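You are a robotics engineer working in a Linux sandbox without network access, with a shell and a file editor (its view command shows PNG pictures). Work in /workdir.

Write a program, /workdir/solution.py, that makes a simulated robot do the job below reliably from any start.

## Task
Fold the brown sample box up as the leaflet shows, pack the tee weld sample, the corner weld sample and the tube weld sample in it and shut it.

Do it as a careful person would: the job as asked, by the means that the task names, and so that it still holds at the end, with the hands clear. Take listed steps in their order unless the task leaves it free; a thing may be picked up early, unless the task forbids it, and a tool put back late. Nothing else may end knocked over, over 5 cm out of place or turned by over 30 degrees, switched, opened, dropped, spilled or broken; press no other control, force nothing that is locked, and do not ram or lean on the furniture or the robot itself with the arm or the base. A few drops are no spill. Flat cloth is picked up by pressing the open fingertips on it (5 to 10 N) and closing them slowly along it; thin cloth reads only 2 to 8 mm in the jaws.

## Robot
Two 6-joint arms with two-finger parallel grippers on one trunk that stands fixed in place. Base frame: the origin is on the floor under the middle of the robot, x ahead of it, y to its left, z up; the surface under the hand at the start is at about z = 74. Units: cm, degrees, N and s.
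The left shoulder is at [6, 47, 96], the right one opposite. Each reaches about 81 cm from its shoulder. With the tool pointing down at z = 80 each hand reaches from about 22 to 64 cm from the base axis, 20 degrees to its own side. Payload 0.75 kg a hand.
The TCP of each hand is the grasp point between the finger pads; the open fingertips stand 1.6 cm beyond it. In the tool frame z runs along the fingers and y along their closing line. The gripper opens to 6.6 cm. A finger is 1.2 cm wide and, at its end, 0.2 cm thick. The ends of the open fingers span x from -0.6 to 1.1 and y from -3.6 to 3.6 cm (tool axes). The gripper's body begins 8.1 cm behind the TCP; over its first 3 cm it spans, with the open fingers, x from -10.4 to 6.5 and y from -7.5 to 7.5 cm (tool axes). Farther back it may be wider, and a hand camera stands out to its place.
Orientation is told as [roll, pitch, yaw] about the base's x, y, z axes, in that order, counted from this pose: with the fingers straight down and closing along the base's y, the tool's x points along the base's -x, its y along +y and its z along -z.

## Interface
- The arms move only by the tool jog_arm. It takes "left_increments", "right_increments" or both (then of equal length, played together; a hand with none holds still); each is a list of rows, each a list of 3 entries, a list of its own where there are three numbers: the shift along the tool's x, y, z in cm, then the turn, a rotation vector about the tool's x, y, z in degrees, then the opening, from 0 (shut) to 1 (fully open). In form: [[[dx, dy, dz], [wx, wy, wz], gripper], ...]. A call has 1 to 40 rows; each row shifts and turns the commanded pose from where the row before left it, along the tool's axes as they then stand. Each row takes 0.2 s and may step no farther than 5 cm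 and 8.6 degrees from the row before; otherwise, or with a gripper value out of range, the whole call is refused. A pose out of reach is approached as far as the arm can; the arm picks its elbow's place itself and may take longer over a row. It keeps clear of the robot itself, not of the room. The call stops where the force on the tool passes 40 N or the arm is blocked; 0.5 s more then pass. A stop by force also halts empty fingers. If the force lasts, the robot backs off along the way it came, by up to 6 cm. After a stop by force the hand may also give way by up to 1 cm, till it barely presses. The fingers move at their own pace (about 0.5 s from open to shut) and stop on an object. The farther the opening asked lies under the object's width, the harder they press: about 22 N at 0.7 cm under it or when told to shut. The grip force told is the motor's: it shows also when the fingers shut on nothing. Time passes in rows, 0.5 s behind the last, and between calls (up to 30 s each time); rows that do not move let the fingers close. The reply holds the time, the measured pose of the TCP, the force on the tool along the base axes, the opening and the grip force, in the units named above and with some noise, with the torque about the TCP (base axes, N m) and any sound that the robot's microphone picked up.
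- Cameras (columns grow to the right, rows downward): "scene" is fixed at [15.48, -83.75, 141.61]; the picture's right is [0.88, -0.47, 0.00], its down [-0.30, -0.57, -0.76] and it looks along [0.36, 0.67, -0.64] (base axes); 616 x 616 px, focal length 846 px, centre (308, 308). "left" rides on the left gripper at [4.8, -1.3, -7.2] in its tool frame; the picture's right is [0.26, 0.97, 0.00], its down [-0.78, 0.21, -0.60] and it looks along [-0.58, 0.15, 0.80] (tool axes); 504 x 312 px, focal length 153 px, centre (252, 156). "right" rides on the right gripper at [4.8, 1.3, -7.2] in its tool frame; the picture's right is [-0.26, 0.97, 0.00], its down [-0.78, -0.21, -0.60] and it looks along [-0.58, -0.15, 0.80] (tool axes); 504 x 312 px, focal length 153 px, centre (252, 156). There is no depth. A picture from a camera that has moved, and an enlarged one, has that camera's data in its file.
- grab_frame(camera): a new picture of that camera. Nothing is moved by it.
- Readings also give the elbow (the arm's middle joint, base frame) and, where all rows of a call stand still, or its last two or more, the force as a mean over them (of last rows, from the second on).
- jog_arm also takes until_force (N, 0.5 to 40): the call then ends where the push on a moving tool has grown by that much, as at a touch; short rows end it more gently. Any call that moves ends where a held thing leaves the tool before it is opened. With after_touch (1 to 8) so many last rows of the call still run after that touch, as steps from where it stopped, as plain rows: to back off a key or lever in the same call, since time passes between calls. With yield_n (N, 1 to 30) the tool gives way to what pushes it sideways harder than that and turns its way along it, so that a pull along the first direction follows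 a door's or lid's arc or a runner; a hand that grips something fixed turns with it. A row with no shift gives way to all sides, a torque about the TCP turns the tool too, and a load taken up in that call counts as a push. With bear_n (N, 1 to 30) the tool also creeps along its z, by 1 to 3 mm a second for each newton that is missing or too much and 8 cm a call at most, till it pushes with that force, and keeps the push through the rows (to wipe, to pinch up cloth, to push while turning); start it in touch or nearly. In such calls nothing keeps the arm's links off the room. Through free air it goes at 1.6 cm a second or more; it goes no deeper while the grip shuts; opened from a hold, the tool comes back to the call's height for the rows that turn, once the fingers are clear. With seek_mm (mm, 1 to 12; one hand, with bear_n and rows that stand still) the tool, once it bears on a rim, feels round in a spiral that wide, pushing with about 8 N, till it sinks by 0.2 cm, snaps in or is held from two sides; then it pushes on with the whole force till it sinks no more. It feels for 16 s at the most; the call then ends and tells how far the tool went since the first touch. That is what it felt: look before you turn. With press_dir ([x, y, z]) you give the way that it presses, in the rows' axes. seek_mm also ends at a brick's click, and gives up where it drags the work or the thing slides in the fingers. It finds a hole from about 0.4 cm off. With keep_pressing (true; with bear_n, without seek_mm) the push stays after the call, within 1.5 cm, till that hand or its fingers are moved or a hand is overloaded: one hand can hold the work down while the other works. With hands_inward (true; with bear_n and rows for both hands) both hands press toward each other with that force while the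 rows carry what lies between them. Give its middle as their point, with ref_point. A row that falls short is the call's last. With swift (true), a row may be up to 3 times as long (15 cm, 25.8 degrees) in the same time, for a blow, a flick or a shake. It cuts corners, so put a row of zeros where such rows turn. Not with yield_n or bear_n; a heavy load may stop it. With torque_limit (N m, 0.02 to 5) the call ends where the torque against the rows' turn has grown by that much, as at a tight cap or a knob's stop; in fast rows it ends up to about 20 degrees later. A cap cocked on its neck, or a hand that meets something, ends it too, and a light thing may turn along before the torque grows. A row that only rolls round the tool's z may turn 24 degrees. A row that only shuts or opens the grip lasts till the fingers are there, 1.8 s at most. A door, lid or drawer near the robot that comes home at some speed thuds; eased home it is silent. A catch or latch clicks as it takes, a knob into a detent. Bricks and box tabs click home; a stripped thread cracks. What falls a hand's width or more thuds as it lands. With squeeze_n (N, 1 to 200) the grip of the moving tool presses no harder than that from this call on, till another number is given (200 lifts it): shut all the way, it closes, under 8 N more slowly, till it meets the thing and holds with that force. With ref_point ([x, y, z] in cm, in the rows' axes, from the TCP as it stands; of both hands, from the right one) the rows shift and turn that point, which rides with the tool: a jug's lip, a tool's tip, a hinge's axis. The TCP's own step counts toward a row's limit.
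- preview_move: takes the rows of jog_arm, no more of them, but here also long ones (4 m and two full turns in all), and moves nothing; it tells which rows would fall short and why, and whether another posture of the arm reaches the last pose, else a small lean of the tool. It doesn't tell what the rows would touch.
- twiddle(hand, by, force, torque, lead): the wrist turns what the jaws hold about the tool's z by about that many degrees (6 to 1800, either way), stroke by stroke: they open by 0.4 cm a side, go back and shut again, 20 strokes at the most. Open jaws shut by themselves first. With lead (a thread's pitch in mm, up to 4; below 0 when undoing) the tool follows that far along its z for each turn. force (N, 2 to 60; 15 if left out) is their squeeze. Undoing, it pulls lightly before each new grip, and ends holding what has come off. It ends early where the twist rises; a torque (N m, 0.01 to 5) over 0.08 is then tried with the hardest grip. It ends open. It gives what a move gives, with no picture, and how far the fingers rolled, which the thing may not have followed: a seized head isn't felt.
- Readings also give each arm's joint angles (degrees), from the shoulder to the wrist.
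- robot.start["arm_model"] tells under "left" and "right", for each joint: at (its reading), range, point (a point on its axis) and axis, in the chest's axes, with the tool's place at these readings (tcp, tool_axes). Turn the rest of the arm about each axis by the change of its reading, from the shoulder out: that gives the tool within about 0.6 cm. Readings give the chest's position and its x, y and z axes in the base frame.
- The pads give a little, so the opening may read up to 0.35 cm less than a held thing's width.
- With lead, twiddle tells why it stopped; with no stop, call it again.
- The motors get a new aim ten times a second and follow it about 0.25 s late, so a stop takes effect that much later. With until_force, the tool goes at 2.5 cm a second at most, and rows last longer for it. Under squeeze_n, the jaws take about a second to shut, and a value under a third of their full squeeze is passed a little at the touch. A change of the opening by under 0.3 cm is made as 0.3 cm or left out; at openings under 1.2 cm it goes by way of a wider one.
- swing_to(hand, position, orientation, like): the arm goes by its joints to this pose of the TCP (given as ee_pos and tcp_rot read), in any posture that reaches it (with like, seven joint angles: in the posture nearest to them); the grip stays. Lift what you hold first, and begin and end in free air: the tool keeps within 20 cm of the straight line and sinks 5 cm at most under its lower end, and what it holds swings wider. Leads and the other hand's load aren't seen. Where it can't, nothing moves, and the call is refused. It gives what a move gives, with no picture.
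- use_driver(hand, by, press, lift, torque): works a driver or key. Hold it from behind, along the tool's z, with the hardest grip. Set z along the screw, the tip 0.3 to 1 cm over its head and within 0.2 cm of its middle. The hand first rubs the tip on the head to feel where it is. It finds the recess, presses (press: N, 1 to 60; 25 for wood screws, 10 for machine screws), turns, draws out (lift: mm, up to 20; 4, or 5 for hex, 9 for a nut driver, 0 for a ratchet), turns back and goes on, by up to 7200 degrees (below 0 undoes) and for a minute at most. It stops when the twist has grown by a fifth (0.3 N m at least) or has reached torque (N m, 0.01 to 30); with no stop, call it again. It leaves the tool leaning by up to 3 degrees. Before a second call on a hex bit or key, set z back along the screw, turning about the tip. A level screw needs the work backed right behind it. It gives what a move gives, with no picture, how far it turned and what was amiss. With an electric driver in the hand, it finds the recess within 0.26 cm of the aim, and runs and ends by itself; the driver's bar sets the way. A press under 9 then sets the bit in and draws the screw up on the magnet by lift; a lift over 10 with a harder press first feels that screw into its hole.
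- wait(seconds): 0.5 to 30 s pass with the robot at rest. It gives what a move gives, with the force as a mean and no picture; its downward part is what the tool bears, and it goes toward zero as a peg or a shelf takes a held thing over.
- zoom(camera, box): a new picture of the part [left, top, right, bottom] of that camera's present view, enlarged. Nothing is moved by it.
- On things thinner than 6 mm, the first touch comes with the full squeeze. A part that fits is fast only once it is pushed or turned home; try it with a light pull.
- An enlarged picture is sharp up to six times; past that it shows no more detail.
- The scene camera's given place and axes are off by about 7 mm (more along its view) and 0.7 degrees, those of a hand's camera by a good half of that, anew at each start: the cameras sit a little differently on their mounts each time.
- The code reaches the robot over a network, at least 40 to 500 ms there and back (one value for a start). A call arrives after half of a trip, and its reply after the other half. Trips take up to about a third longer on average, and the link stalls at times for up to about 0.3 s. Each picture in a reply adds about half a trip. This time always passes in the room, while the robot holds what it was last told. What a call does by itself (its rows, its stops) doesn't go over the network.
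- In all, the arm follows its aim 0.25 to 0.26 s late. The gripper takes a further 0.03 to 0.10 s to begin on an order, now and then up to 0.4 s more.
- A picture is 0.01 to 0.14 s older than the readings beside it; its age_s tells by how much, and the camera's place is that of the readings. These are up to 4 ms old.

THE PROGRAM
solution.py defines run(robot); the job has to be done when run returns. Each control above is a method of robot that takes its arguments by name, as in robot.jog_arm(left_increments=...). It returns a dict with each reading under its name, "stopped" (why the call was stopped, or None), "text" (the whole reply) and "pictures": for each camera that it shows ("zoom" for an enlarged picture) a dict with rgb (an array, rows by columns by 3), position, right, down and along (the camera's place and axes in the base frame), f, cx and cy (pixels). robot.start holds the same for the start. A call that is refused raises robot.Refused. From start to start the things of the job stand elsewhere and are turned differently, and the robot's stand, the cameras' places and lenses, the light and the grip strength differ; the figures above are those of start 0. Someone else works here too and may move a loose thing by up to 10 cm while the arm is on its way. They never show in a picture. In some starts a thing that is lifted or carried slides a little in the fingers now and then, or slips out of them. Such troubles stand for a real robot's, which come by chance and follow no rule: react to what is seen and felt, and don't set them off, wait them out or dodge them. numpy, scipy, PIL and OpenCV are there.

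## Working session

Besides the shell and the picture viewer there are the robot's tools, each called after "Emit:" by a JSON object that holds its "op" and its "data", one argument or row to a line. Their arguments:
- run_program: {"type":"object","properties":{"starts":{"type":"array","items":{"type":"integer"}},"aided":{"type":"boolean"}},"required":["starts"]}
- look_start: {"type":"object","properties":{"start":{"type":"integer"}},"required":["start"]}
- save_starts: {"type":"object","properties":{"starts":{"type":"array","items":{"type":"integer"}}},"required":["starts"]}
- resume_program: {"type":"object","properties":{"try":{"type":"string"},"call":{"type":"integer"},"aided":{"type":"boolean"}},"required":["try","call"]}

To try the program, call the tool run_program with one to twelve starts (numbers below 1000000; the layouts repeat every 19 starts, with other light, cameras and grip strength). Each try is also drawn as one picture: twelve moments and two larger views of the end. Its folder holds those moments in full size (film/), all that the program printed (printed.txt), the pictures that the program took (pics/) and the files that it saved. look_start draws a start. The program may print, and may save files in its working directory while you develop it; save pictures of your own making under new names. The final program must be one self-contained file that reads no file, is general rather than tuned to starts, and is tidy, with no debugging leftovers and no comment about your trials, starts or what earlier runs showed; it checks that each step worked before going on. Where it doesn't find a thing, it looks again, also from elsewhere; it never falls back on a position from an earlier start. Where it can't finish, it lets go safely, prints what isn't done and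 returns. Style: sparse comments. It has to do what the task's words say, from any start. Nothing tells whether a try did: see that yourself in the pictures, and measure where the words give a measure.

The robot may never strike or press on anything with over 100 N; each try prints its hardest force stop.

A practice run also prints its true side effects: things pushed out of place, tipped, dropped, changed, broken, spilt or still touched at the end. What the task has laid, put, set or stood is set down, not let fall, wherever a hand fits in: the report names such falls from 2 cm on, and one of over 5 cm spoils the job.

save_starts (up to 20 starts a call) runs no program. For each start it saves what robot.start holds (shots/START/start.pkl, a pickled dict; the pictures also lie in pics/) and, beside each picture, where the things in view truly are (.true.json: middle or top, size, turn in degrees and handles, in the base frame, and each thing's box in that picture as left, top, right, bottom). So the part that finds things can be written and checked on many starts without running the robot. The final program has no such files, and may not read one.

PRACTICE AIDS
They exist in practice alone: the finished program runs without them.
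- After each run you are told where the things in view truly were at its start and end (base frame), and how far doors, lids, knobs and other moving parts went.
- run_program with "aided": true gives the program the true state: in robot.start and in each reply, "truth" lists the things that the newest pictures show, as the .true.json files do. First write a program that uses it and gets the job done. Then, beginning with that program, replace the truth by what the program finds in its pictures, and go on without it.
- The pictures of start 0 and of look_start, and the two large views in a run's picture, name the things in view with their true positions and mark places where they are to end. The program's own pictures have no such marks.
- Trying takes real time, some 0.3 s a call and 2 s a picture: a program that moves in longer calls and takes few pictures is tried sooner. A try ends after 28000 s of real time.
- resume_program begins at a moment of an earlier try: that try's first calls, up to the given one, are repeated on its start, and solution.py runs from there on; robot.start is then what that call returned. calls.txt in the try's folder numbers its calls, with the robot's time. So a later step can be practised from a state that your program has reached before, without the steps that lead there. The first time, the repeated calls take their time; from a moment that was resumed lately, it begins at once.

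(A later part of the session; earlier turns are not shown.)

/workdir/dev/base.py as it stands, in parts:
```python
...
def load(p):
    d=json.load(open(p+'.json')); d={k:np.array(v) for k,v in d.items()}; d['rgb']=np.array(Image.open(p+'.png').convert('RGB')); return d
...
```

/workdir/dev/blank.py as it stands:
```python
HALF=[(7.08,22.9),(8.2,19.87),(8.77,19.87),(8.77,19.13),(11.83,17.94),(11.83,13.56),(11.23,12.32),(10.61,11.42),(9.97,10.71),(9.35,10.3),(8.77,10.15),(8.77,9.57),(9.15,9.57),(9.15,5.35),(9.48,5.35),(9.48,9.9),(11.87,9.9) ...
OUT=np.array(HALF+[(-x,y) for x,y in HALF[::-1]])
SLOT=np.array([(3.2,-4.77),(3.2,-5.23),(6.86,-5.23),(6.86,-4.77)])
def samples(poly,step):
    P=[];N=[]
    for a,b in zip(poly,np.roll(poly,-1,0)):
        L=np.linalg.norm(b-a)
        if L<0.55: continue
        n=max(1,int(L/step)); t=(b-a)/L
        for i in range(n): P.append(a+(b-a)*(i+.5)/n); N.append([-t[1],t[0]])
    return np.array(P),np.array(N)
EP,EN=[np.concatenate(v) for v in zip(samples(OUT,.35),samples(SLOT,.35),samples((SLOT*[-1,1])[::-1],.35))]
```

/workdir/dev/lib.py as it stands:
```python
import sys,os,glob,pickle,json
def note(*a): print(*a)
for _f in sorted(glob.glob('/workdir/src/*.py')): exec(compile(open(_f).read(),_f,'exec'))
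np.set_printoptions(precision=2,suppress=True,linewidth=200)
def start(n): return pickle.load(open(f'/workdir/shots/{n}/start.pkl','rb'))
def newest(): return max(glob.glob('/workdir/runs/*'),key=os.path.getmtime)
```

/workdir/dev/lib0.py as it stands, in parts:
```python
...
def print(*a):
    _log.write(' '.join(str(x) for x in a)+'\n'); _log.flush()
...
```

```bash
cd /workdir && cat dev/pnp.py dev/t4.py dev/t6.py dev/e11.py dev/e8.py dev/e5.py dev/top.py; cat start0/pics/000_scene.true.json 2>/dev/null | head -c 3000; ls start0/pics shots/6/pics
```

```text
exec(open('/workdir/dev/blank.py').read())
from scipy.optimize import least_squares
from scipy.ndimage import map_coordinates,distance_transform_edt
_m=np.zeros((1400,1200),np.uint8); cv2.fillPoly(_m,[np.round((OUT+[30,30])*20).astype(np.int32)],1)
for s in (1,-1): cv2.fillPoly(_m,[np.round((SLOT*[s,1]+[30,30])*20).astype(np.int32)],0)
SDF=(distance_transform_edt(1-_m)-distance_transform_edt(_m))/20
def masks(rgb):
    f=cv2.GaussianBlur(rgb.astype(np.float32),(0,0),0.7); r,g,b=f[...,0],f[...,1],f[...,2]; s=f.sum(-1)+1
    return ((r-b)/s>0.08)&(r>g)&(r>60),((g-r)/s>0.07)&((b-r)/s>0.06)&(s>120)
def moved(c,x):
    R=rv(x[3:6]); d=dict(c); d['position']=c['position']+x[:3]
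    for k in ('right','down','along'): d[k]=R@c[k]
    return d
def rays(c,uv): return c['along']+np.outer((uv[:,0]-c['cx'])/c['f'],c['right'])+np.outer((uv[:,1]-c['cy'])/c['f'],c['down'])
def fitcam(c,o,B,x0=None):
    card,tab=masks(c['rgb']); k=np.ones((3,3),np.uint8)
    e=card&~cv2.erode(card.astype(np.uint8),k).astype(bool)&cv2.dilate(tab.astype(np.uint8),k,iterations=2).astype(bool)
    uv=np.argwhere(e)[:,::-1]+.5
    def r1(x):
        d=moved(c,x); v=rays(d,uv); t=(74.3-d['position'][2])/np.minimum(v[:,2],-0.05); P=(d['position']+v*t[:,None]-o)@B
        return np.r_[map_coordinates(SDF,[(P[:,1]+30)*20,(P[:,0]+30)*20],order=1,mode='nearest')*c['f']/t*np.clip(-v[:,2]/np.linalg.norm(v,axis=1),.2,1),x[:3]*3,x[3:]*.5]
    x=np.zeros(6) if x0 is None else x0
    for sc in (10,3,1): x=least_squares(r1,x,loss='cauchy',f_scale=sc,diff_step=None,x_scale=[1,1,1,3,3,3]).x
    ch=c['rgb'][...,0].astype(np.float32)-0.3*c['rgb'][...,2]
    P=o+np.c_[EP,np.full(len(EP),.3)]@B.T; N=np.c_[EN,np.zeros(len(EP))]@B.T; Tn=np.cross(N,[0,0,1])
    H,W=ch.shape; ss=np.arange(-3,3.01,.25)
    for it in range(2):
        d=moved(c,x); u=proj(d,P); t=proj(d,P+Tn*.01)-u; t/=np.linalg.norm(t,axis=1)[:,None]; n=t[:,::-1]*[1,-1]; n*=np.sign(((proj(d,P+N*.01)-u)*n).sum(1))[:,None]
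        ok=((P-d['position'])@d['along']>1)&(u[:,0]>6)&(u[:,1]>6)&(u[:,0]<W-6)&(u[:,1]<H-6)
        g=u[:,None]+n[:,None]*ss[None,:,None]-.5; v=map_coordinates(ch,[g[...,1],g[...,0]],order=1,mode='nearest')
        gr=v[:,:-4]-v[:,4:]; i=np.clip(gr.argmax(1),2,gr.shape[1]-3); ar=np.arange(len(i)); w=np.stack([np.maximum(gr[ar,i+j]-.5*gr[ar,i],0) for j in range(-2,3)],1)
        off=ss[i+2]+.25*(w@np.arange(-2,3))/(w.sum(1)+1e-6)
        ins=map_coordinates(card.astype(np.uint8),[g[:,2,1],g[:,2,0]],order=0)>0
        ok&=ins&(gr[ar,i]>12)
        m=(u+n*off[:,None])[ok]
        s=least_squares(lambda x:((proj(moved(c,x),P[ok])-m)*n[ok]).sum(1),x,loss='cauchy',f_scale=.3); x=s.x
    cov=np.linalg.inv(s.jac.T@s.jac+1e-9*np.eye(6))*.3**2
    return x,ok.sum(),np.median(np.abs(s.fun)),np.sqrt(np.diag(cov))
PC={'left side':(-11.1,0),'right side':(11.1,0),'back wall':(0,7.62),'front wall':(0,-7.61),'inner wall':(0,-12.16),'wall top':(0,-9.9),'lid':(0,14.73),'box':(0,0),'left back ear':(-11.1,7.55),'right back ear':(11.1,7.55),'left front ear':(-11.1,-7.74),'right front ear':(11.1,-7.74),'left lid wing':(-10.09,15),'right lid wing':(10.09,15),'lid flap':(0,21.39)}
def truepose(T):
    a=np.array([complex(*PC[k]) for k in PC if k in T]); b=np.array([complex(*T[k]['centre'][:2]) for k in PC if k in T])
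    w=np.angle(((b-b.mean())*np.conj(a-a.mean())).sum()); o=b.mean()-a.mean()*np.exp(1j*w)
    return np.array([o.real,o.imag,74.]),rv([0,0,np.degrees(w)])
exec(open('/workdir/dev/base.py').read())
from scipy.optimize import least_squares
D=pickle.load(open('/tmp/err.pkl','rb'))
def grav(h,q):
    p,R,ax,pt=fk(h,q,True); w=pt[3]; e=pt[2]
    ms=[(0.8,SH[h]+(e-SH[h])*.7,2),(0.73,(e+w)/2,3),(0.75,w+R[:,2]*8.5,5),(0.12,w+R[:,2]*9-R[:,0]*7,6)]
    ms=[(0.8,SH[h]+(e-SH[h])*.7,2),(0.73,(e+w)/2,3),(0.75,w+R[:,2]*8.5-R[:,0]*0.8,6)]
    return np.array([sum(np.cross((c-pt[j])/100,[0,0,-9.81*m])@ax[j] for m,c,n in ms if j<n) for j in range(6)])
for st in D:
  for h in ('left','right'):
    E=[e for e in D[st] if e['h']==h and e['dp'][2]<2]
    for e in E: e['g']=grav(h,e['q'])
    for mode in (0,1):
        def res(x,w=1):
            out=[]
            for e in E:
                dq=x[:6]+(x[12:18]*e['g']+x[18:24]*np.tanh(e['g']/[1,.1,.1,.03,.03,.01]))*mode
                p,R=fk(h,e['q']+np.radians(dq)); p=p+R@x[6:9]; R=R@rv(x[9:12])
                out.append(np.r_[(p-e['p']-e['dp'])/.1,vr(R@(rv(e['dR'])@e['R']).T)/.25])
            return np.r_[np.ravel(out),x[:6]/3,x[6:9]/.3,x[9:12]/.4,x[12:]/2]
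        s=least_squares(res,np.zeros(24),loss='soft_l1'); r=s.fun[:6*len(E)].reshape(-1,6)*np.array([.1]*3+[.25]*3)
        print(st,h,mode,'off',s.x[:6],'mount',s.x[6:12],*(['flex',s.x[13:18],'play',s.x[19:]] if mode else []),'rms',np.sqrt((r**2).mean(0)))
print(np.array([e['g'] for e in E]))
exec(open('/workdir/dev/base.py').read())
from scipy.optimize import least_squares
from scipy.ndimage import map_coordinates
M={(7,'left'):[-0.21,0.74,0.59,0.72,-0.25,0.01],(7,'right'):[-0.59,-0.69,0.71,0.26,-0.37,0],(16,'left'):[-0.12,-0.02,0.28,0.03,-0.35,0.05],(16,'right'):[-0.48,-0.02,0.6,0,-0.06,0.04]}
obs=[];ims=[]
for (st,h),m in M.items():
    L=[e for e in pickle.load(open(f'runs/008_start{st}/cal.pkl','rb'))['log'] if e['pic'] is not None and e['h']==h]
    cp=[];cR=[]
    for e in L:
        c=e['pic']; p,R=np.array(e['r'][h+'_ee_pos']),rpy(e['r'][h+'_tcp_rot']); cp.append(R.T@(c['position']-p)); cR.append(R.T@np.stack([c['right'],c['down'],c['along']],1))
    cR=Rot.from_matrix(cR).mean().as_matrix(); print(h,np.mean(cp,0).round(3).tolist(),np.std(cp,0),cR.round(4).tolist())
    Rm=rv(m[3:]); A=Rm@cR; cam=dict(position=m[:3]+Rm@np.mean(cp,0),right=A[:,0],down=A[:,1],along=A[:,2],f=153.4,cx=252,cy=156)
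    im=np.mean([e['pic']['rgb'][...,1] for e in L if e['r'][h+'_finger_gap']>6],0).astype(np.float32)
    big=cv2.resize(im[90:190,160:350],None,fx=5,fy=5,interpolation=cv2.INTER_CUBIC); big=np.dstack([np.clip(big*1.6,0,255).astype(np.uint8)]*3)
    for y in (-3.3,3.3):
        u=proj(cam,[[0.95,y,1.55],[0.0,y,1.55],[2.,y*1.45,-2.5],[-1.5,y,-2.5]])
        lines=[]
        for a,b,t0,t1,oth in ((u[0],u[2],.05,.4,u[1]),(u[0],u[1],.25,.75,u[2]),(u[1],u[3],.1,.8,u[0])):
            for it in range(3):
                t=unit(b-a); n=t[::-1]*[1,-1]; n*=-np.sign((oth-a)@n); P=a+np.outer(np.linspace(t0,t1,15),b-a); ss=np.arange(-6,6.01,.1)
                g=P[:,None]+ss[None,:,None]*n-.5; v=map_coordinates(im,[g[...,1],g[...,0]],order=3); gr=v[:,10:]-v[:,:-10]
                Q=P+np.outer(ss[gr.argmax(1)+5],n); mu=Q.mean(0); d=np.linalg.svd(Q-mu)[2][0]; a,b=mu+d*((a-mu)@d),mu+d*((b-mu)@d)
            lines.append(np.cross([*a,1],[*b,1]))
            for q in Q: cv2.circle(big,tuple(((q-[160,90])*5).astype(int).tolist()),1,(0,255,0),-1)
        cs=[np.cross(lines[0],lines[1]),np.cross(lines[1],lines[2])]; cs=[c[:2]/c[2] for c in cs]
        obs.append((cam,np.sign(y),cs,lines))
        for q in cs: cv2.circle(big,tuple(((q-[160,90])*5).astype(int).tolist()),2,(255,0,0),-1)
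    ims.append(big)
def res(x): return np.ravel([proj(c,[[x[0],s*x[1],x[2]],[x[3],s*x[1],x[4]]])-cs for c,s,cs,_ in obs])
s=least_squares(res,[1,3.3,1.6,0,1.6]); print(s.x,s.fun.reshape(-1,4))
def res2(x):
    o=[]
    for c,s,cs,l in obs:
        for P,k in (([x[0],s*x[1],-1.],0),([x[2],s*x[3],-1.],2)): o.append(np.r_[proj(c,P),1]@l[k]/np.hypot(*l[k][:2]))
    return o
s=least_squares(res2,[2,4,-1,3.3]); print(s.x,s.fun)
Image.fromarray(np.vstack([np.hstack(ims[:2]),np.hstack(ims[2:])])).resize((1330,700)).save('/tmp/m.png')
def run(robot):
    x=X(robot,16); x.lags=False
    x.go(L=((-3,0,6),lean(40),0),R=((12,0,8),lean(-8),1),free=True,step=3)
    x.go(L=((-3,0,2),),free=True); x.go(L=((-3,0,.3),),step=.5); x.go(L=(None,None,None,(0,0,-15)))
    beta=8
    Q=lean(-beta); F=lambda X_,z,f=(0,0,0),Q=Q: (fing((X_,0,z),Q,-1),Q,1,f)
    x.snap((12,0,1),5,'start',upd=True); h=0.2*sin(beta)
    x.go(R=[F(13.4,5),F(13.4,1.5)],free=True); x.rig.settle(['right'])
    x.go(R=F(13.4,h+.08),step=.3)
    x.go(R=F(13.05,h+.08),step=.3)
    x.go(R=F(13.05,h+.08,(-8,0,-1)),rest=2)
    e=x.tip('right')[0]+3.3*cos(beta); note('edge',e)
    x.snap((12,0,1),5,'push')
    for aa in ((0,5,10,15,20,30,40,50,60,70,80,85),):
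        x.go(R=[F(e-3.9+3.9*cos(a),h+.08+3.9*sin(a),(-8*cos(a)-2.5*sin(a),0,-8*sin(a)+2.5*cos(a))) for a in aa],step=.3)
        T=x.snap((11,0,2),5,aa)
        if T['right side']['now']<3: break
    x.go(R=[(None,None,None,(0,0,0)),((9,0,8),None,0)]); x.snap(upd=False)
    hx=e-3.9
    Q=lean(-20)
    def P(a,r=3): return ((hx+r*cos(a)+.4*sin(a),0,.15+r*sin(a)-.4*cos(a)),Q,0)
    def back(): x.go(R=((hx+4.6,0,2.6),Q,0),step=.5)
    x.go(R=[((15,0,6),Q,0),((14,0,2),)])
    for a,t,n in ((98,0,1),(98,0,4),(98,1,1),(98,3,1),(130,0,1),(130,3,1)):
        for i in range(n):
            x.go(R=[P(b) for b in np.arange(55,a+1,5)]+[P(a)],step=.5,rest=2)
            for k in range(t): robot.wait(seconds=30)
            if i==n-1: x.snap((9,0,2),6,f'push {a} {t} {n}')
            x.go(R=[P(b) for b in np.arange(a,60,-10)]+[((hx+4.6,0,2.6),Q,0)],step=.5)
        x.snap((9,0,2),6,'back')
    robot.wait(seconds=30); x.snap()
    x.go(R=[((14,8,8),Q,0),((hx+3,8.5,2.6),)]); x.snap()
    for a in (45,90,120):
        E=lambda b:((hx+1-3*sin(b)+.4*cos(b),5.32+3*cos(b)+.6*sin(b),2.6+.5*sin(b)),Q,0)
        x.go(R=[E(b) for b in np.arange(0,a+1,15)],step=.5,rest=2); x.snap((9,5,2),8,f'ear {a}')
        x.go(R=[E(b) for b in np.arange(a,-1,-15)],step=.8); x.snap((9,5,2),8,'back')
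def run(robot):
    x=X(robot,16); x.lags=True
    x.go(L=((-3,0,6),lean(40),0),R=((12,0,8),lean(-8),1),free=True,step=3)
    x.go(L=((-3,0,2),),free=True); x.go(L=((-3,0,.3),),step=.5); x.go(L=(None,None,None,(0,0,-15)))
    beta=8
    Q=lean(-beta); F=lambda X_,z,f=(0,0,0),Q=Q: (fing((X_,0,z),Q,-1),Q,1,f)
    x.snap((12,0,1),5,'start',upd=True); h=0.2*sin(beta)
    x.go(R=[F(13.4,5),F(13.4,1.5)],free=True); x.rig.settle(['right'])
    x.go(R=F(13.4,h+.08),step=.3)
    x.go(R=F(13.05,h+.08),step=.3)
    x.go(R=F(13.05,h+.08,(-8,0,-1)),rest=2)
    e=x.tip('right')[0]+3.3*cos(beta); note('edge',e)
    x.snap((12,0,1),5,'push')
    for aa in ((0,5,10,15,20,30),(40,50,60),(70,80,90)):
        x.go(R=[F(e-3.9+3.9*cos(a),h+.08+3.9*sin(a),(-8*cos(a)-2.5*sin(a),0,-8*sin(a)+2.5*cos(a))) for a in aa],step=.3)
        T=x.snap((11,0,2),5,aa)
        if T['right side']['now']<3: break
    x.go(R=[(None,None,None,(0,0,0)),((9,0,9),)]); x.snap()
    robot.wait(seconds=20); x.snap()
def run(robot):
    g=Rig(robot); rng=np.random.default_rng(int(robot.start['left_ee_pos'][0]*10)); LOG=[]
    def rec(): LOG.append(dict(cmd=dict(g.cmd),r={k:v for k,v in g.r.items() if k not in('truth','pictures','text')}))
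    g.r=robot.swing_to(hand='left',position=[30,22,98],orientation=[0,0,0]); g.cmd['left']=(np.array([30.,22,98]),R0); print(g.r['text'])
    qs={h:joints(g.r,h) for h in SH}
    for n in range(12):
        T={}
        for h in SH:
            s=1 if h=='left' else -1
            while True:
                Q=rv([-s*rng.uniform(0,42),rng.uniform(-35,15),0])@rv([0,0,rng.uniform(-70,70)])@R0
                P=np.array([rng.uniform(28,44),s*rng.uniform(9,24),rng.uniform(83,92)])
                q2=ik(h,P,Q,qs[h])
                if q2 is None or q2[1]>1.1 or abs(q2[4])<0.4 or abs(q2[3])>2.8 or abs(q2[5])>2.8 or q2[2]<0.3: continue
                qs[h]=q2; T[h]=(P,Q); break
        g.go(**T,step=2); rec()
        for k in range(10):
            g.go(**{h:fk(h,qs[h]+np.radians(rng.normal(size=6)*[1.5,1.5,2,3,3,3])) for h in SH},n=(3,8)[k%2]); rec()
    pickle.dump(LOG,open('cal.pkl','wb'))
exec(open('/workdir/dev/lib.py').read()); exec(open('/workdir/dev/blank.py').read())
def proj(c,P):
    d=np.asarray(P,float)-c['position']; z=d@c['along']
    return np.stack([c['cx']+c['f']*(d@c['right'])/z, c['cy']+c['f']*(d@c['down'])/z],-1),z
ims=[];s=3
for n in range(19):
    S=start(n); xs=np.arange(100,5,-1/s); ys=np.arange(60,-60,-1/s); P=np.stack([*np.meshgrid(xs,ys,indexing='ij'),np.full((len(xs),len(ys)),74.)],-1)
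    im=np.zeros(P.shape[:2]+(3,),np.uint8)
    for k in ('right','left','scene'):
        c=S['pictures'][k]; uv,z=proj(c,P); w=cv2.remap(c['rgb'],uv[...,0].astype('f4'),uv[...,1].astype('f4'),1); m=(z>0)&(w.max(-1)>(75 if k=='scene' else 50)); im[m]=w[m]
    px=lambda p:(int((60-p[1])*s),int((100-p[0])*s))
    cv2.polylines(im,[np.array([px(vec(36,0)+rz(-45)[:2,:2]@p) for p in OUT])],True,(255,0,0),1)
    cv2.putText(im,str(n),(3,18),0,.7,(255,255,0),2); ims.append(im)
ims.append(ims[0]*0)
cv2.imwrite('/tmp/m.png',np.vstack([np.hstack(ims[i:i+5]) for i in range(0,20,5)])[...,::-1])
shots/6/pics:
000_left.json
000_left.png
000_left.true.json
000_right.json
000_right.png
000_right.true.json
000_scene.json
000_scene.png
000_scene.true.json

start0/pics:
000_left.json
000_left.png
000_right.json
000_right.png
000_scene.json
000_scene.png
```

View /workdir/start0/pics/000_scene.png

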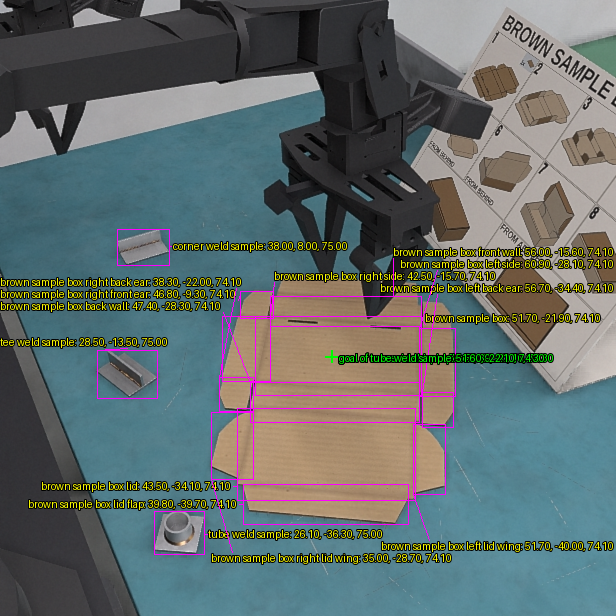

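```bash
cd /workdir && python3 dev/top.py && cat shots/6/pics/000_scene.true.json | python3 -c "
import json,sys
d=json.load(sys.stdin)
t=d['things'] if isinstance(d,dict) else d
for x in t: print(x)
print([k for k in d] if isinstance(d,dict) else '')
"
```

```text
{'name': 'brown sample box', 'centre': [38.4, 4.3, 74.1], 'size': [18.3, 11.3, 0.3], 'yaw': -46.0, 'tilt': 0, 'foot_top_z': [74.0, 74.3], 'box': [280, 318, 347, 384]}
{'name': 'tee weld sample', 'centre': [28.0, 19.1, 75.0], 'size': [6.0, 4.0, 2.0], 'yaw': 24.0, 'tilt': 0, 'foot_top_z': [74.0, 76.0], 'box': [303, 286, 335, 303]}
{'name': 'brown sample box inside', 'top': [38.5, 4.4, 74.3], 'size': [15.6, 7.6], 'yaw': -46.0}
{'name': 'corner weld sample', 'centre': [24.0, 27.9, 75.0], 'size': [6.0, 3.2, 2.0], 'yaw': 164.0, 'tilt': 0, 'foot_top_z': [74.0, 76.0], 'box': [317, 263, 344, 282]}
{'name': 'tube weld sample', 'centre': [53.9, -16.9, 75.0], 'size': [4.0, 4.0, 2.0], 'yaw': 83.0, 'tilt': 0, 'foot_top_z': [74.0, 76.0], 'box': [277, 447, 316, 480]}
{'name': 'brown sample box wall top', 'centre': [31.3, -2.6, 74.1], 'moves': 'turns', 'axis': [-0.69, 0.72, 0.0], 'pivot': [31.5, -2.4, 74.1], 'now': -0.0, 'shut_open': [90.0, 0.0], 'box': [254, 321, 260, 384]}
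{'name': 'brown sample box front wall', 'centre': [32.9, -1.0, 74.1], 'moves': 'turns', 'axis': [-0.69, 0.72, 0.0], 'pivot': [34.3, 0.3, 74.1], 'now': -0.0, 'shut_open': [90.0, 0.0], 'box': [257, 320, 281, 385]}
{'name': 'brown sample box inner wall', 'centre': [29.7, -4.2, 74.1], 'handles': [[28.9, -5.0, 74.1]], 'moves': 'turns', 'axis': [-0.69, 0.72, 0.0], 'pivot': [31.0, -2.9, 74.1], 'now': 0.0, 'shut_open': [90.0, 0.0], 'box': [231, 322, 257, 384]}
{'name': 'brown sample box right front ear', 'centre': [40.5, -9.1, 74.1], 'handles': [[38.9, -10.1, 74.1]], 'moves': 'turns', 'axis': [-0.69, 0.72, 0.0], 'pivot': [42.3, -7.5, 74.1], 'now': -0.0, 'shut_open': [90.0, 0.0], 'box': [252, 384, 283, 400]}
{'name': 'brown sample box right side', 'centre': [46.1, -3.8, 74.1], 'moves': 'turns', 'axis': [-0.72, -0.69, 0.0], 'pivot': [44.8, -2.3, 74.1], 'now': 0.0, 'shut_open': [90.0, 0.0], 'box': [282, 381, 348, 400]}
{'name': 'brown sample box left front ear', 'centre': [25.1, 6.9, 74.1], 'handles': [[24.4, 5.0, 74.1]], 'moves': 'turns', 'axis': [-0.69, 0.72, 0.0], 'pivot': [26.8, 8.6, 74.1], 'now': -0.0, 'shut_open': [90.0, 0.0], 'box': [256, 309, 282, 321]}
{'name': 'brown sample box left back ear', 'centre': [36.2, 17.5, 74.1], 'handles': [[37.9, 18.0, 74.1]], 'moves': 'turns', 'axis': [0.69, -0.72, 0.0], 'pivot': [34.5, 16.0, 74.1], 'now': 0.0, 'shut_open': [90.0, 0.0], 'box': [333, 308, 358, 318]}
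{'name': 'brown sample box left lid wing', 'centre': [42.2, 21.9, 74.1], 'handles': [[42.2, 23.1, 74.1]], 'moves': 'turns', 'axis': [0.72, 0.69, 0.0], 'pivot': [43.0, 20.7, 74.1], 'now': 0.0, 'shut_open': [90.0, 0.0], 'box': [360, 309, 404, 319]}
{'name': 'brown sample box back wall', 'centre': [43.9, 9.5, 74.1], 'moves': 'turns', 'axis': [0.69, -0.72, 0.0], 'pivot': [42.5, 8.2, 74.1], 'now': -0.0, 'shut_open': [90.0, 0.0], 'box': [337, 318, 370, 382]}
{'name': 'brown sample box left side', 'centre': [30.7, 12.3, 74.1], 'moves': 'turns', 'axis': [0.72, 0.69, 0.0], 'pivot': [32.1, 10.8, 74.1], 'now': 0.0, 'shut_open': [90.0, 0.0], 'box': [281, 307, 335, 320]}
{'name': 'brown sample box right back ear', 'centre': [51.5, 1.5, 74.1], 'handles': [[52.4, 2.9, 74.1]], 'moves': 'turns', 'axis': [0.69, -0.72, 0.0], 'pivot': [50.0, -0.1, 74.1], 'now': 0.0, 'shut_open': [90.0, 0.0], 'box': [345, 381, 375, 397]}
['time_s', 'things']
```

View /tmp/m.png

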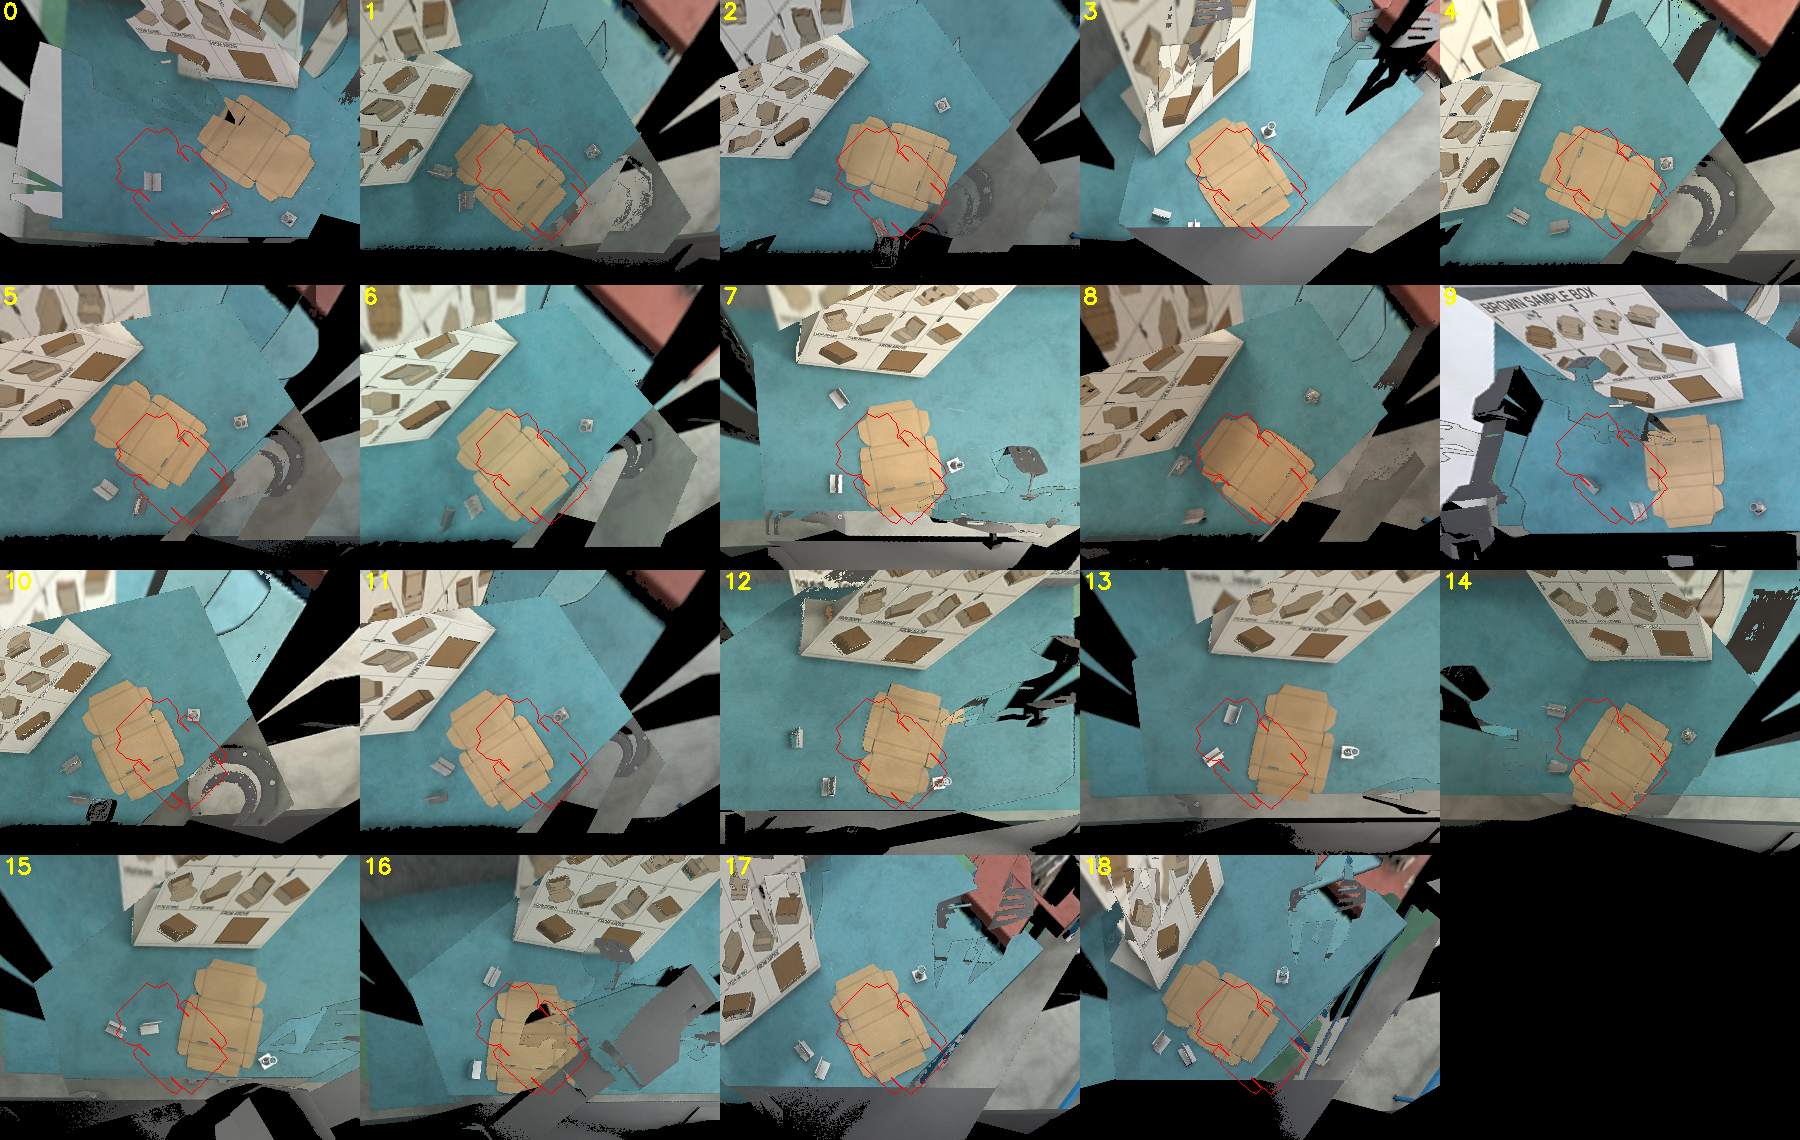

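```bash
cd /workdir && cat dev/base.py dev/t3.py dev/mont.py && python3 dev/t6.py && cp /tmp/m.png /tmp/m1.png && python3 dev/mont.py 3 504 $(ls runs/008_start7/pics/*.png | grep -v 000_ | grep -E 'left|right' | head -9) && python3 -c "
import pickle
s=pickle.load(open('shots/6/start.pkl','rb')); print(s.keys()); print(s['arm_model']['left']); print({k:v for k,v in s['pictures']['left'].items() if k!='rgb'})
for n in range(19):
    s=pickle.load(open(f'shots/{n}/start.pkl','rb')); print(n,s['left_ee_pos'],s['right_ee_pos'],round(s['pictures']['left']['f'],1),round(s['pictures']['right']['f'],1),round(s['pictures']['scene']['f']),s['pictures']['scene']['position'].round(),s['chest position'])
"
```

```text
import os,sys,glob,cv2
from PIL import Image
exec(open('/workdir/dev/lib0.py').read().split('_log=')[0]); exec(open('/workdir/dev/kin.py').read())
def proj(c,P):
    d=np.asarray(P,float)-c['position']; z=d@c['along']
    return np.stack([c['cx']+c['f']*(d@c['right'])/z, c['cy']+c['f']*(d@c['down'])/z],-1)
def load(p):
    d=json.load(open(p+'.json')); d={k:np.array(v) for k,v in d.items()}; d['rgb']=np.array(Image.open(p+'.png').convert('RGB')); return d
def plot(series,path='/tmp/p.png',cols=3,w=420,h=300):
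    rows=(len(series)+cols-1)//cols; im=np.full((rows*h,cols*w,3),255,np.uint8)
    C=[(200,0,0),(0,0,220),(0,150,0),(200,120,0),(150,0,150),(0,150,150)]
    for k,(name,sets) in enumerate(series):
        X=np.concatenate([s[0] for s in sets]);Y=np.concatenate([s[1] for s in sets]); x0,x1,y0,y1=X.min(),X.max()+1e-9,Y.min(),Y.max()+1e-9
        ox,oy=(k%cols)*w,(k//cols)*h
        f=lambda x,y:(int(ox+20+(x-x0)/(x1-x0)*(w-40)),int(oy+h-20-(y-y0)/(y1-y0)*(h-50)))
        if y0<0<y1: cv2.line(im,f(x0,0),f(x1,0),(180,180,180))
        if x0<0<x1: cv2.line(im,f(0,y0),f(0,y1),(180,180,180))
        for j,s in enumerate(sets):
            for x,y in zip(*s): cv2.circle(im,f(x,y),2,C[j%6],-1)
        cv2.putText(im,f'{name} x[{x0:.2f},{x1:.2f}] y[{y0:.2f},{y1:.2f}]',(ox+5,oy+15),0,0.45,(0,0,0))
    Image.fromarray(im).save(path)
exec(open('/workdir/dev/base.py').read()); exec(open('/workdir/dev/pnp.py').read())
out={}
for st in (7,16):
    D=pickle.load(open(f'/workdir/runs/008_start{st}/cal.pkl','rb')); o,B=truepose(D['T']); out[st]=[]
    for e in D['log']:
        if e['pic'] is None: continue
        c=e['pic']; h=e['h']; x,n,m,sd=fitcam(c,o,B)
        p,R=np.array(e['r'][h+'_ee_pos']),rpy(e['r'][h+'_tcp_rot'])
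        dp=c['position']+x[:3]+rv(x[3:])@(p-c['position'])-p
        if st==7: print(h[0],'dTCP',dp,'dR',x[3:],'tool',R.T@x[3:],n,round(m,2),sd[[0,3]],np.degrees(joints(e['r'],h)).round())
        out[st].append(dict(h=h,q=ik(h,p,R,joints(e['r'],h)),p=p,R=R,dp=dp,dR=x[3:],sd=sd,n=n,m=m,mount=(R.T@(c['position']-p),R.T@np.stack([c['right'],c['down'],c['along']],1))))
    print(out[st][0]['mount'],out[st][1]['mount'][0],out[st][-1]['mount'])
pickle.dump(out,open('/tmp/err.pkl','wb'))
import sys,glob
from PIL import Image,ImageDraw
# usage: mont.py cols width files...
cols=int(sys.argv[1]); w=int(sys.argv[2]); fs=sys.argv[3:]
ims=[Image.open(f).convert('RGB') for f in fs]
ims=[i.resize((w,int(i.height*w/i.width)),Image.LANCZOS) for i in ims]
rows=[ims[i:i+cols] for i in range(0,len(ims),cols)]
H=[max(i.height for i in r) for r in rows]
W=Image.new('RGB',(cols*w,sum(H))); d=ImageDraw.Draw(W); k=0
for j,r in enumerate(rows):
    for i,im in enumerate(r):
        W.paste(im,(i*w,sum(H[:j]))); d.text((i*w+3,sum(H[:j])+2),fs[k].split('/')[-1][:-4],fill=(255,255,0)); k+=1
W.save('/tmp/m.png')
left [4.838, -1.333, -7.246] [0.07 0.03 0.03] [[0.2555, -0.7758, -0.5769], [0.9668, 0.2056, 0.1518], [0.0008, -0.5966, 0.8026]]
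right [4.876, 1.249, -7.302] [0.04 0.04 0.02] [[-0.2557, -0.7757, -0.577], [0.9668, -0.2046, -0.1534], [0.0009, -0.597, 0.8022]]
left [4.826, -1.355, -7.266] [0.06 0.03 0.03] [[0.2553, -0.7758, -0.5771], [0.9669, 0.205, 0.1522], [0.0002, -0.5968, 0.8024]]
right [4.887, 1.249, -7.304] [0.05 0.06 0.03] [[-0.2561, -0.7755, -0.577], [0.9666, -0.2053, -0.1532], [0.0004, -0.597, 0.8022]]
[ 0.96  3.27  1.62 -0.06  1.61] [[ 0.74  1.06  0.6   1.4 ]
 [ 0.43  0.71  0.32  1.24]
 [ 0.29  0.53  0.14  0.24]
 [ 0.02  1.06  0.25  0.91]
 [ 0.39 -0.25  0.95 -1.06]
 [ 1.59 -1.25  1.55 -1.31]
 [ 0.89 -1.05  1.16 -0.45]
 [ 1.   -0.87  0.88 -0.95]]
[ 1.52  4.31 -0.96  3.51] [-1.47 -1.11  0.73 -0.03 -0.66 -0.24  0.96  0.39 -0.05 -0.57 -2.62 -2.1   0.22 -1.19 -1.47 -1.58]
dict_keys(['stopped', 'text', 'clock', 'left_ee_pos', 'left_tcp_rot', 'left_wrist_force', 'left_ft_torque', 'left_finger_gap', 'left_grip_force', 'left_joint angles', 'left_elbow', 'right_ee_pos', 'right_tcp_rot', 'right_wrist_force', 'right_ft_torque', 'right_finger_gap', 'right_grip_force', 'right_joint angles', 'right_elbow', 'chest position', 'chest axes', 'pictures', 'arm_model'])
{'at': [38.77, 0.64, 0.0, 98.87, 0.03, 81.64, 38.56], 'range': [[-175.0, 175.0], [-104.0, 70.0], [0.0, 0.0], [2.0, 178.0], [-175.0, 175.0], [-105.0, 126.0], [-175.0, 175.0]], 'point': [[6.0, 47.0, -4.8], [6.0, 47.0, 0.0], [6.0, 47.0, 0.0], [10.9, 43.06, 29.93], [26.28, 30.71, 26.63], [33.97, 24.53, 24.98], [33.81, 24.66, 14.5]], 'axis': [[0.0, 0.0, -1.0], [0.6262, 0.7797, 0.0], [0.0, 0.0, 0.0], [0.6262, 0.7797, 0.0], [-0.769, 0.6176, 0.1652], [0.6261, 0.7797, -0.0005], [0.0159, -0.0122, 0.9998]], 'slides': [False, False, False, False, False, False, False], 'tcp': [33.66, 24.78, 5.0], 'tool_axes': [[-0.9999, 0.0027, 0.0152], [0.0029, 0.9999, 0.0122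], [-0.0151, 0.0122, -0.9998]]}
{'position': array([ 28.96,  23.5 , 108.34]), 'right': array([-0.2523,  0.9675,  0.0143]), 'down': array([0.7857, 0.1962, 0.5867]), 'along': array([ 0.5649,  0.1594, -0.8097]), 'f': 153.4, 'cx': 252.0, 'cy': 156.0, 'age_s': 0.041}
0 [28.84, 0.0, 99.52] [42.14, -39.41, 101.28] 153.4 153.4 846 [ 15. -84. 142.] [0.01, 0.01, 96.01]
1 [32.64, 26.24, 107.24] [28.54, -3.4, 105.57] 153.4 153.4 591 [ 73. -51. 153.] [-0.01, 0.02, 96.0]
2 [37.87, 23.06, 99.95] [32.54, -13.71, 100.93] 153.4 153.4 604 [ 74. -37. 158.] [0.0, 0.01, 96.0]
3 [33.92, 33.29, 99.88] [35.02, -2.33, 97.87] 153.4 153.4 743 [-21.  41. 142.] [0.01, -0.0, 95.99]
4 [42.36, 30.4, 96.97] [28.11, -6.57, 106.95] 153.4 153.4 846 [ 90. -65. 183.] [-0.0, 0.0, 95.99]
5 [31.97, 15.12, 105.3] [28.36, -5.14, 104.56] 153.4 153.4 554 [ 79. -57. 141.] [-0.02, 0.01, 95.99]
6 [33.66, 24.79, 101.01] [34.71, -5.34, 97.42] 153.4 153.4 513 [ 87. -52. 134.] [-0.01, 0.01, 95.99]
7 [31.52, 16.04, 103.83] [33.29, -11.55, 100.49] 153.4 153.4 519 [ 38.  64. 153.] [-0.0, 0.01, 96.02]
8 [31.09, 16.81, 104.07] [38.23, -16.66, 98.62] 153.4 153.4 846 [101. -83. 154.] [-0.01, 0.01, 96.0]
9 [35.19, 0.96, 98.29] [38.83, -42.71, 99.63] 153.4 153.4 846 [  -5. -148.  182.] [0.01, 0.01, 95.99]
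10 [31.33, 39.19, 103.27] [28.61, 1.42, 98.56] 153.4 153.4 846 [ 71. -49. 187.] [0.0, -0.02, 95.99]
11 [44.73, 40.14, 103.15] [34.98, -3.02, 98.15] 153.4 153.4 538 [ 80. -47. 135.] [-0.01, -0.01, 95.99]
12 [37.31, 18.74, 97.83] [33.09, -12.26, 103.37] 153.4 153.4 846 [ -0. 144. 169.] [0.01, -0.01, 96.01]
13 [28.5, 4.84, 106.37] [38.16, -28.93, 104.34] 153.4 153.4 551 [ 33.  60. 141.] [-0.01, 0.0, 96.01]
14 [31.75, 15.54, 102.59] [27.4, -9.21, 105.67] 153.4 153.4 765 [ 17. -56. 148.] [0.0, 0.0, 96.01]
15 [27.38, 9.57, 107.29] [37.3, -18.79, 102.35] 153.4 153.4 586 [ 17.  60. 146.] [0.02, -0.02, 95.99]
16 [30.21, 18.5, 107.09] [32.89, -12.71, 99.0] 153.4 153.4 611 [ 19.  47. 151.] [0.02, -0.0, 96.0]
17 [34.79, 31.96, 105.97] [28.64, -1.85, 103.26] 153.4 153.4 551 [-25.  26. 149.] [0.01, -0.02, 96.0]
18 [41.12, 33.07, 103.39] [34.55, -6.54, 100.76] 153.4 153.4 846 [-45.  21. 166.] [0.01, 0.0, 96.0]
```

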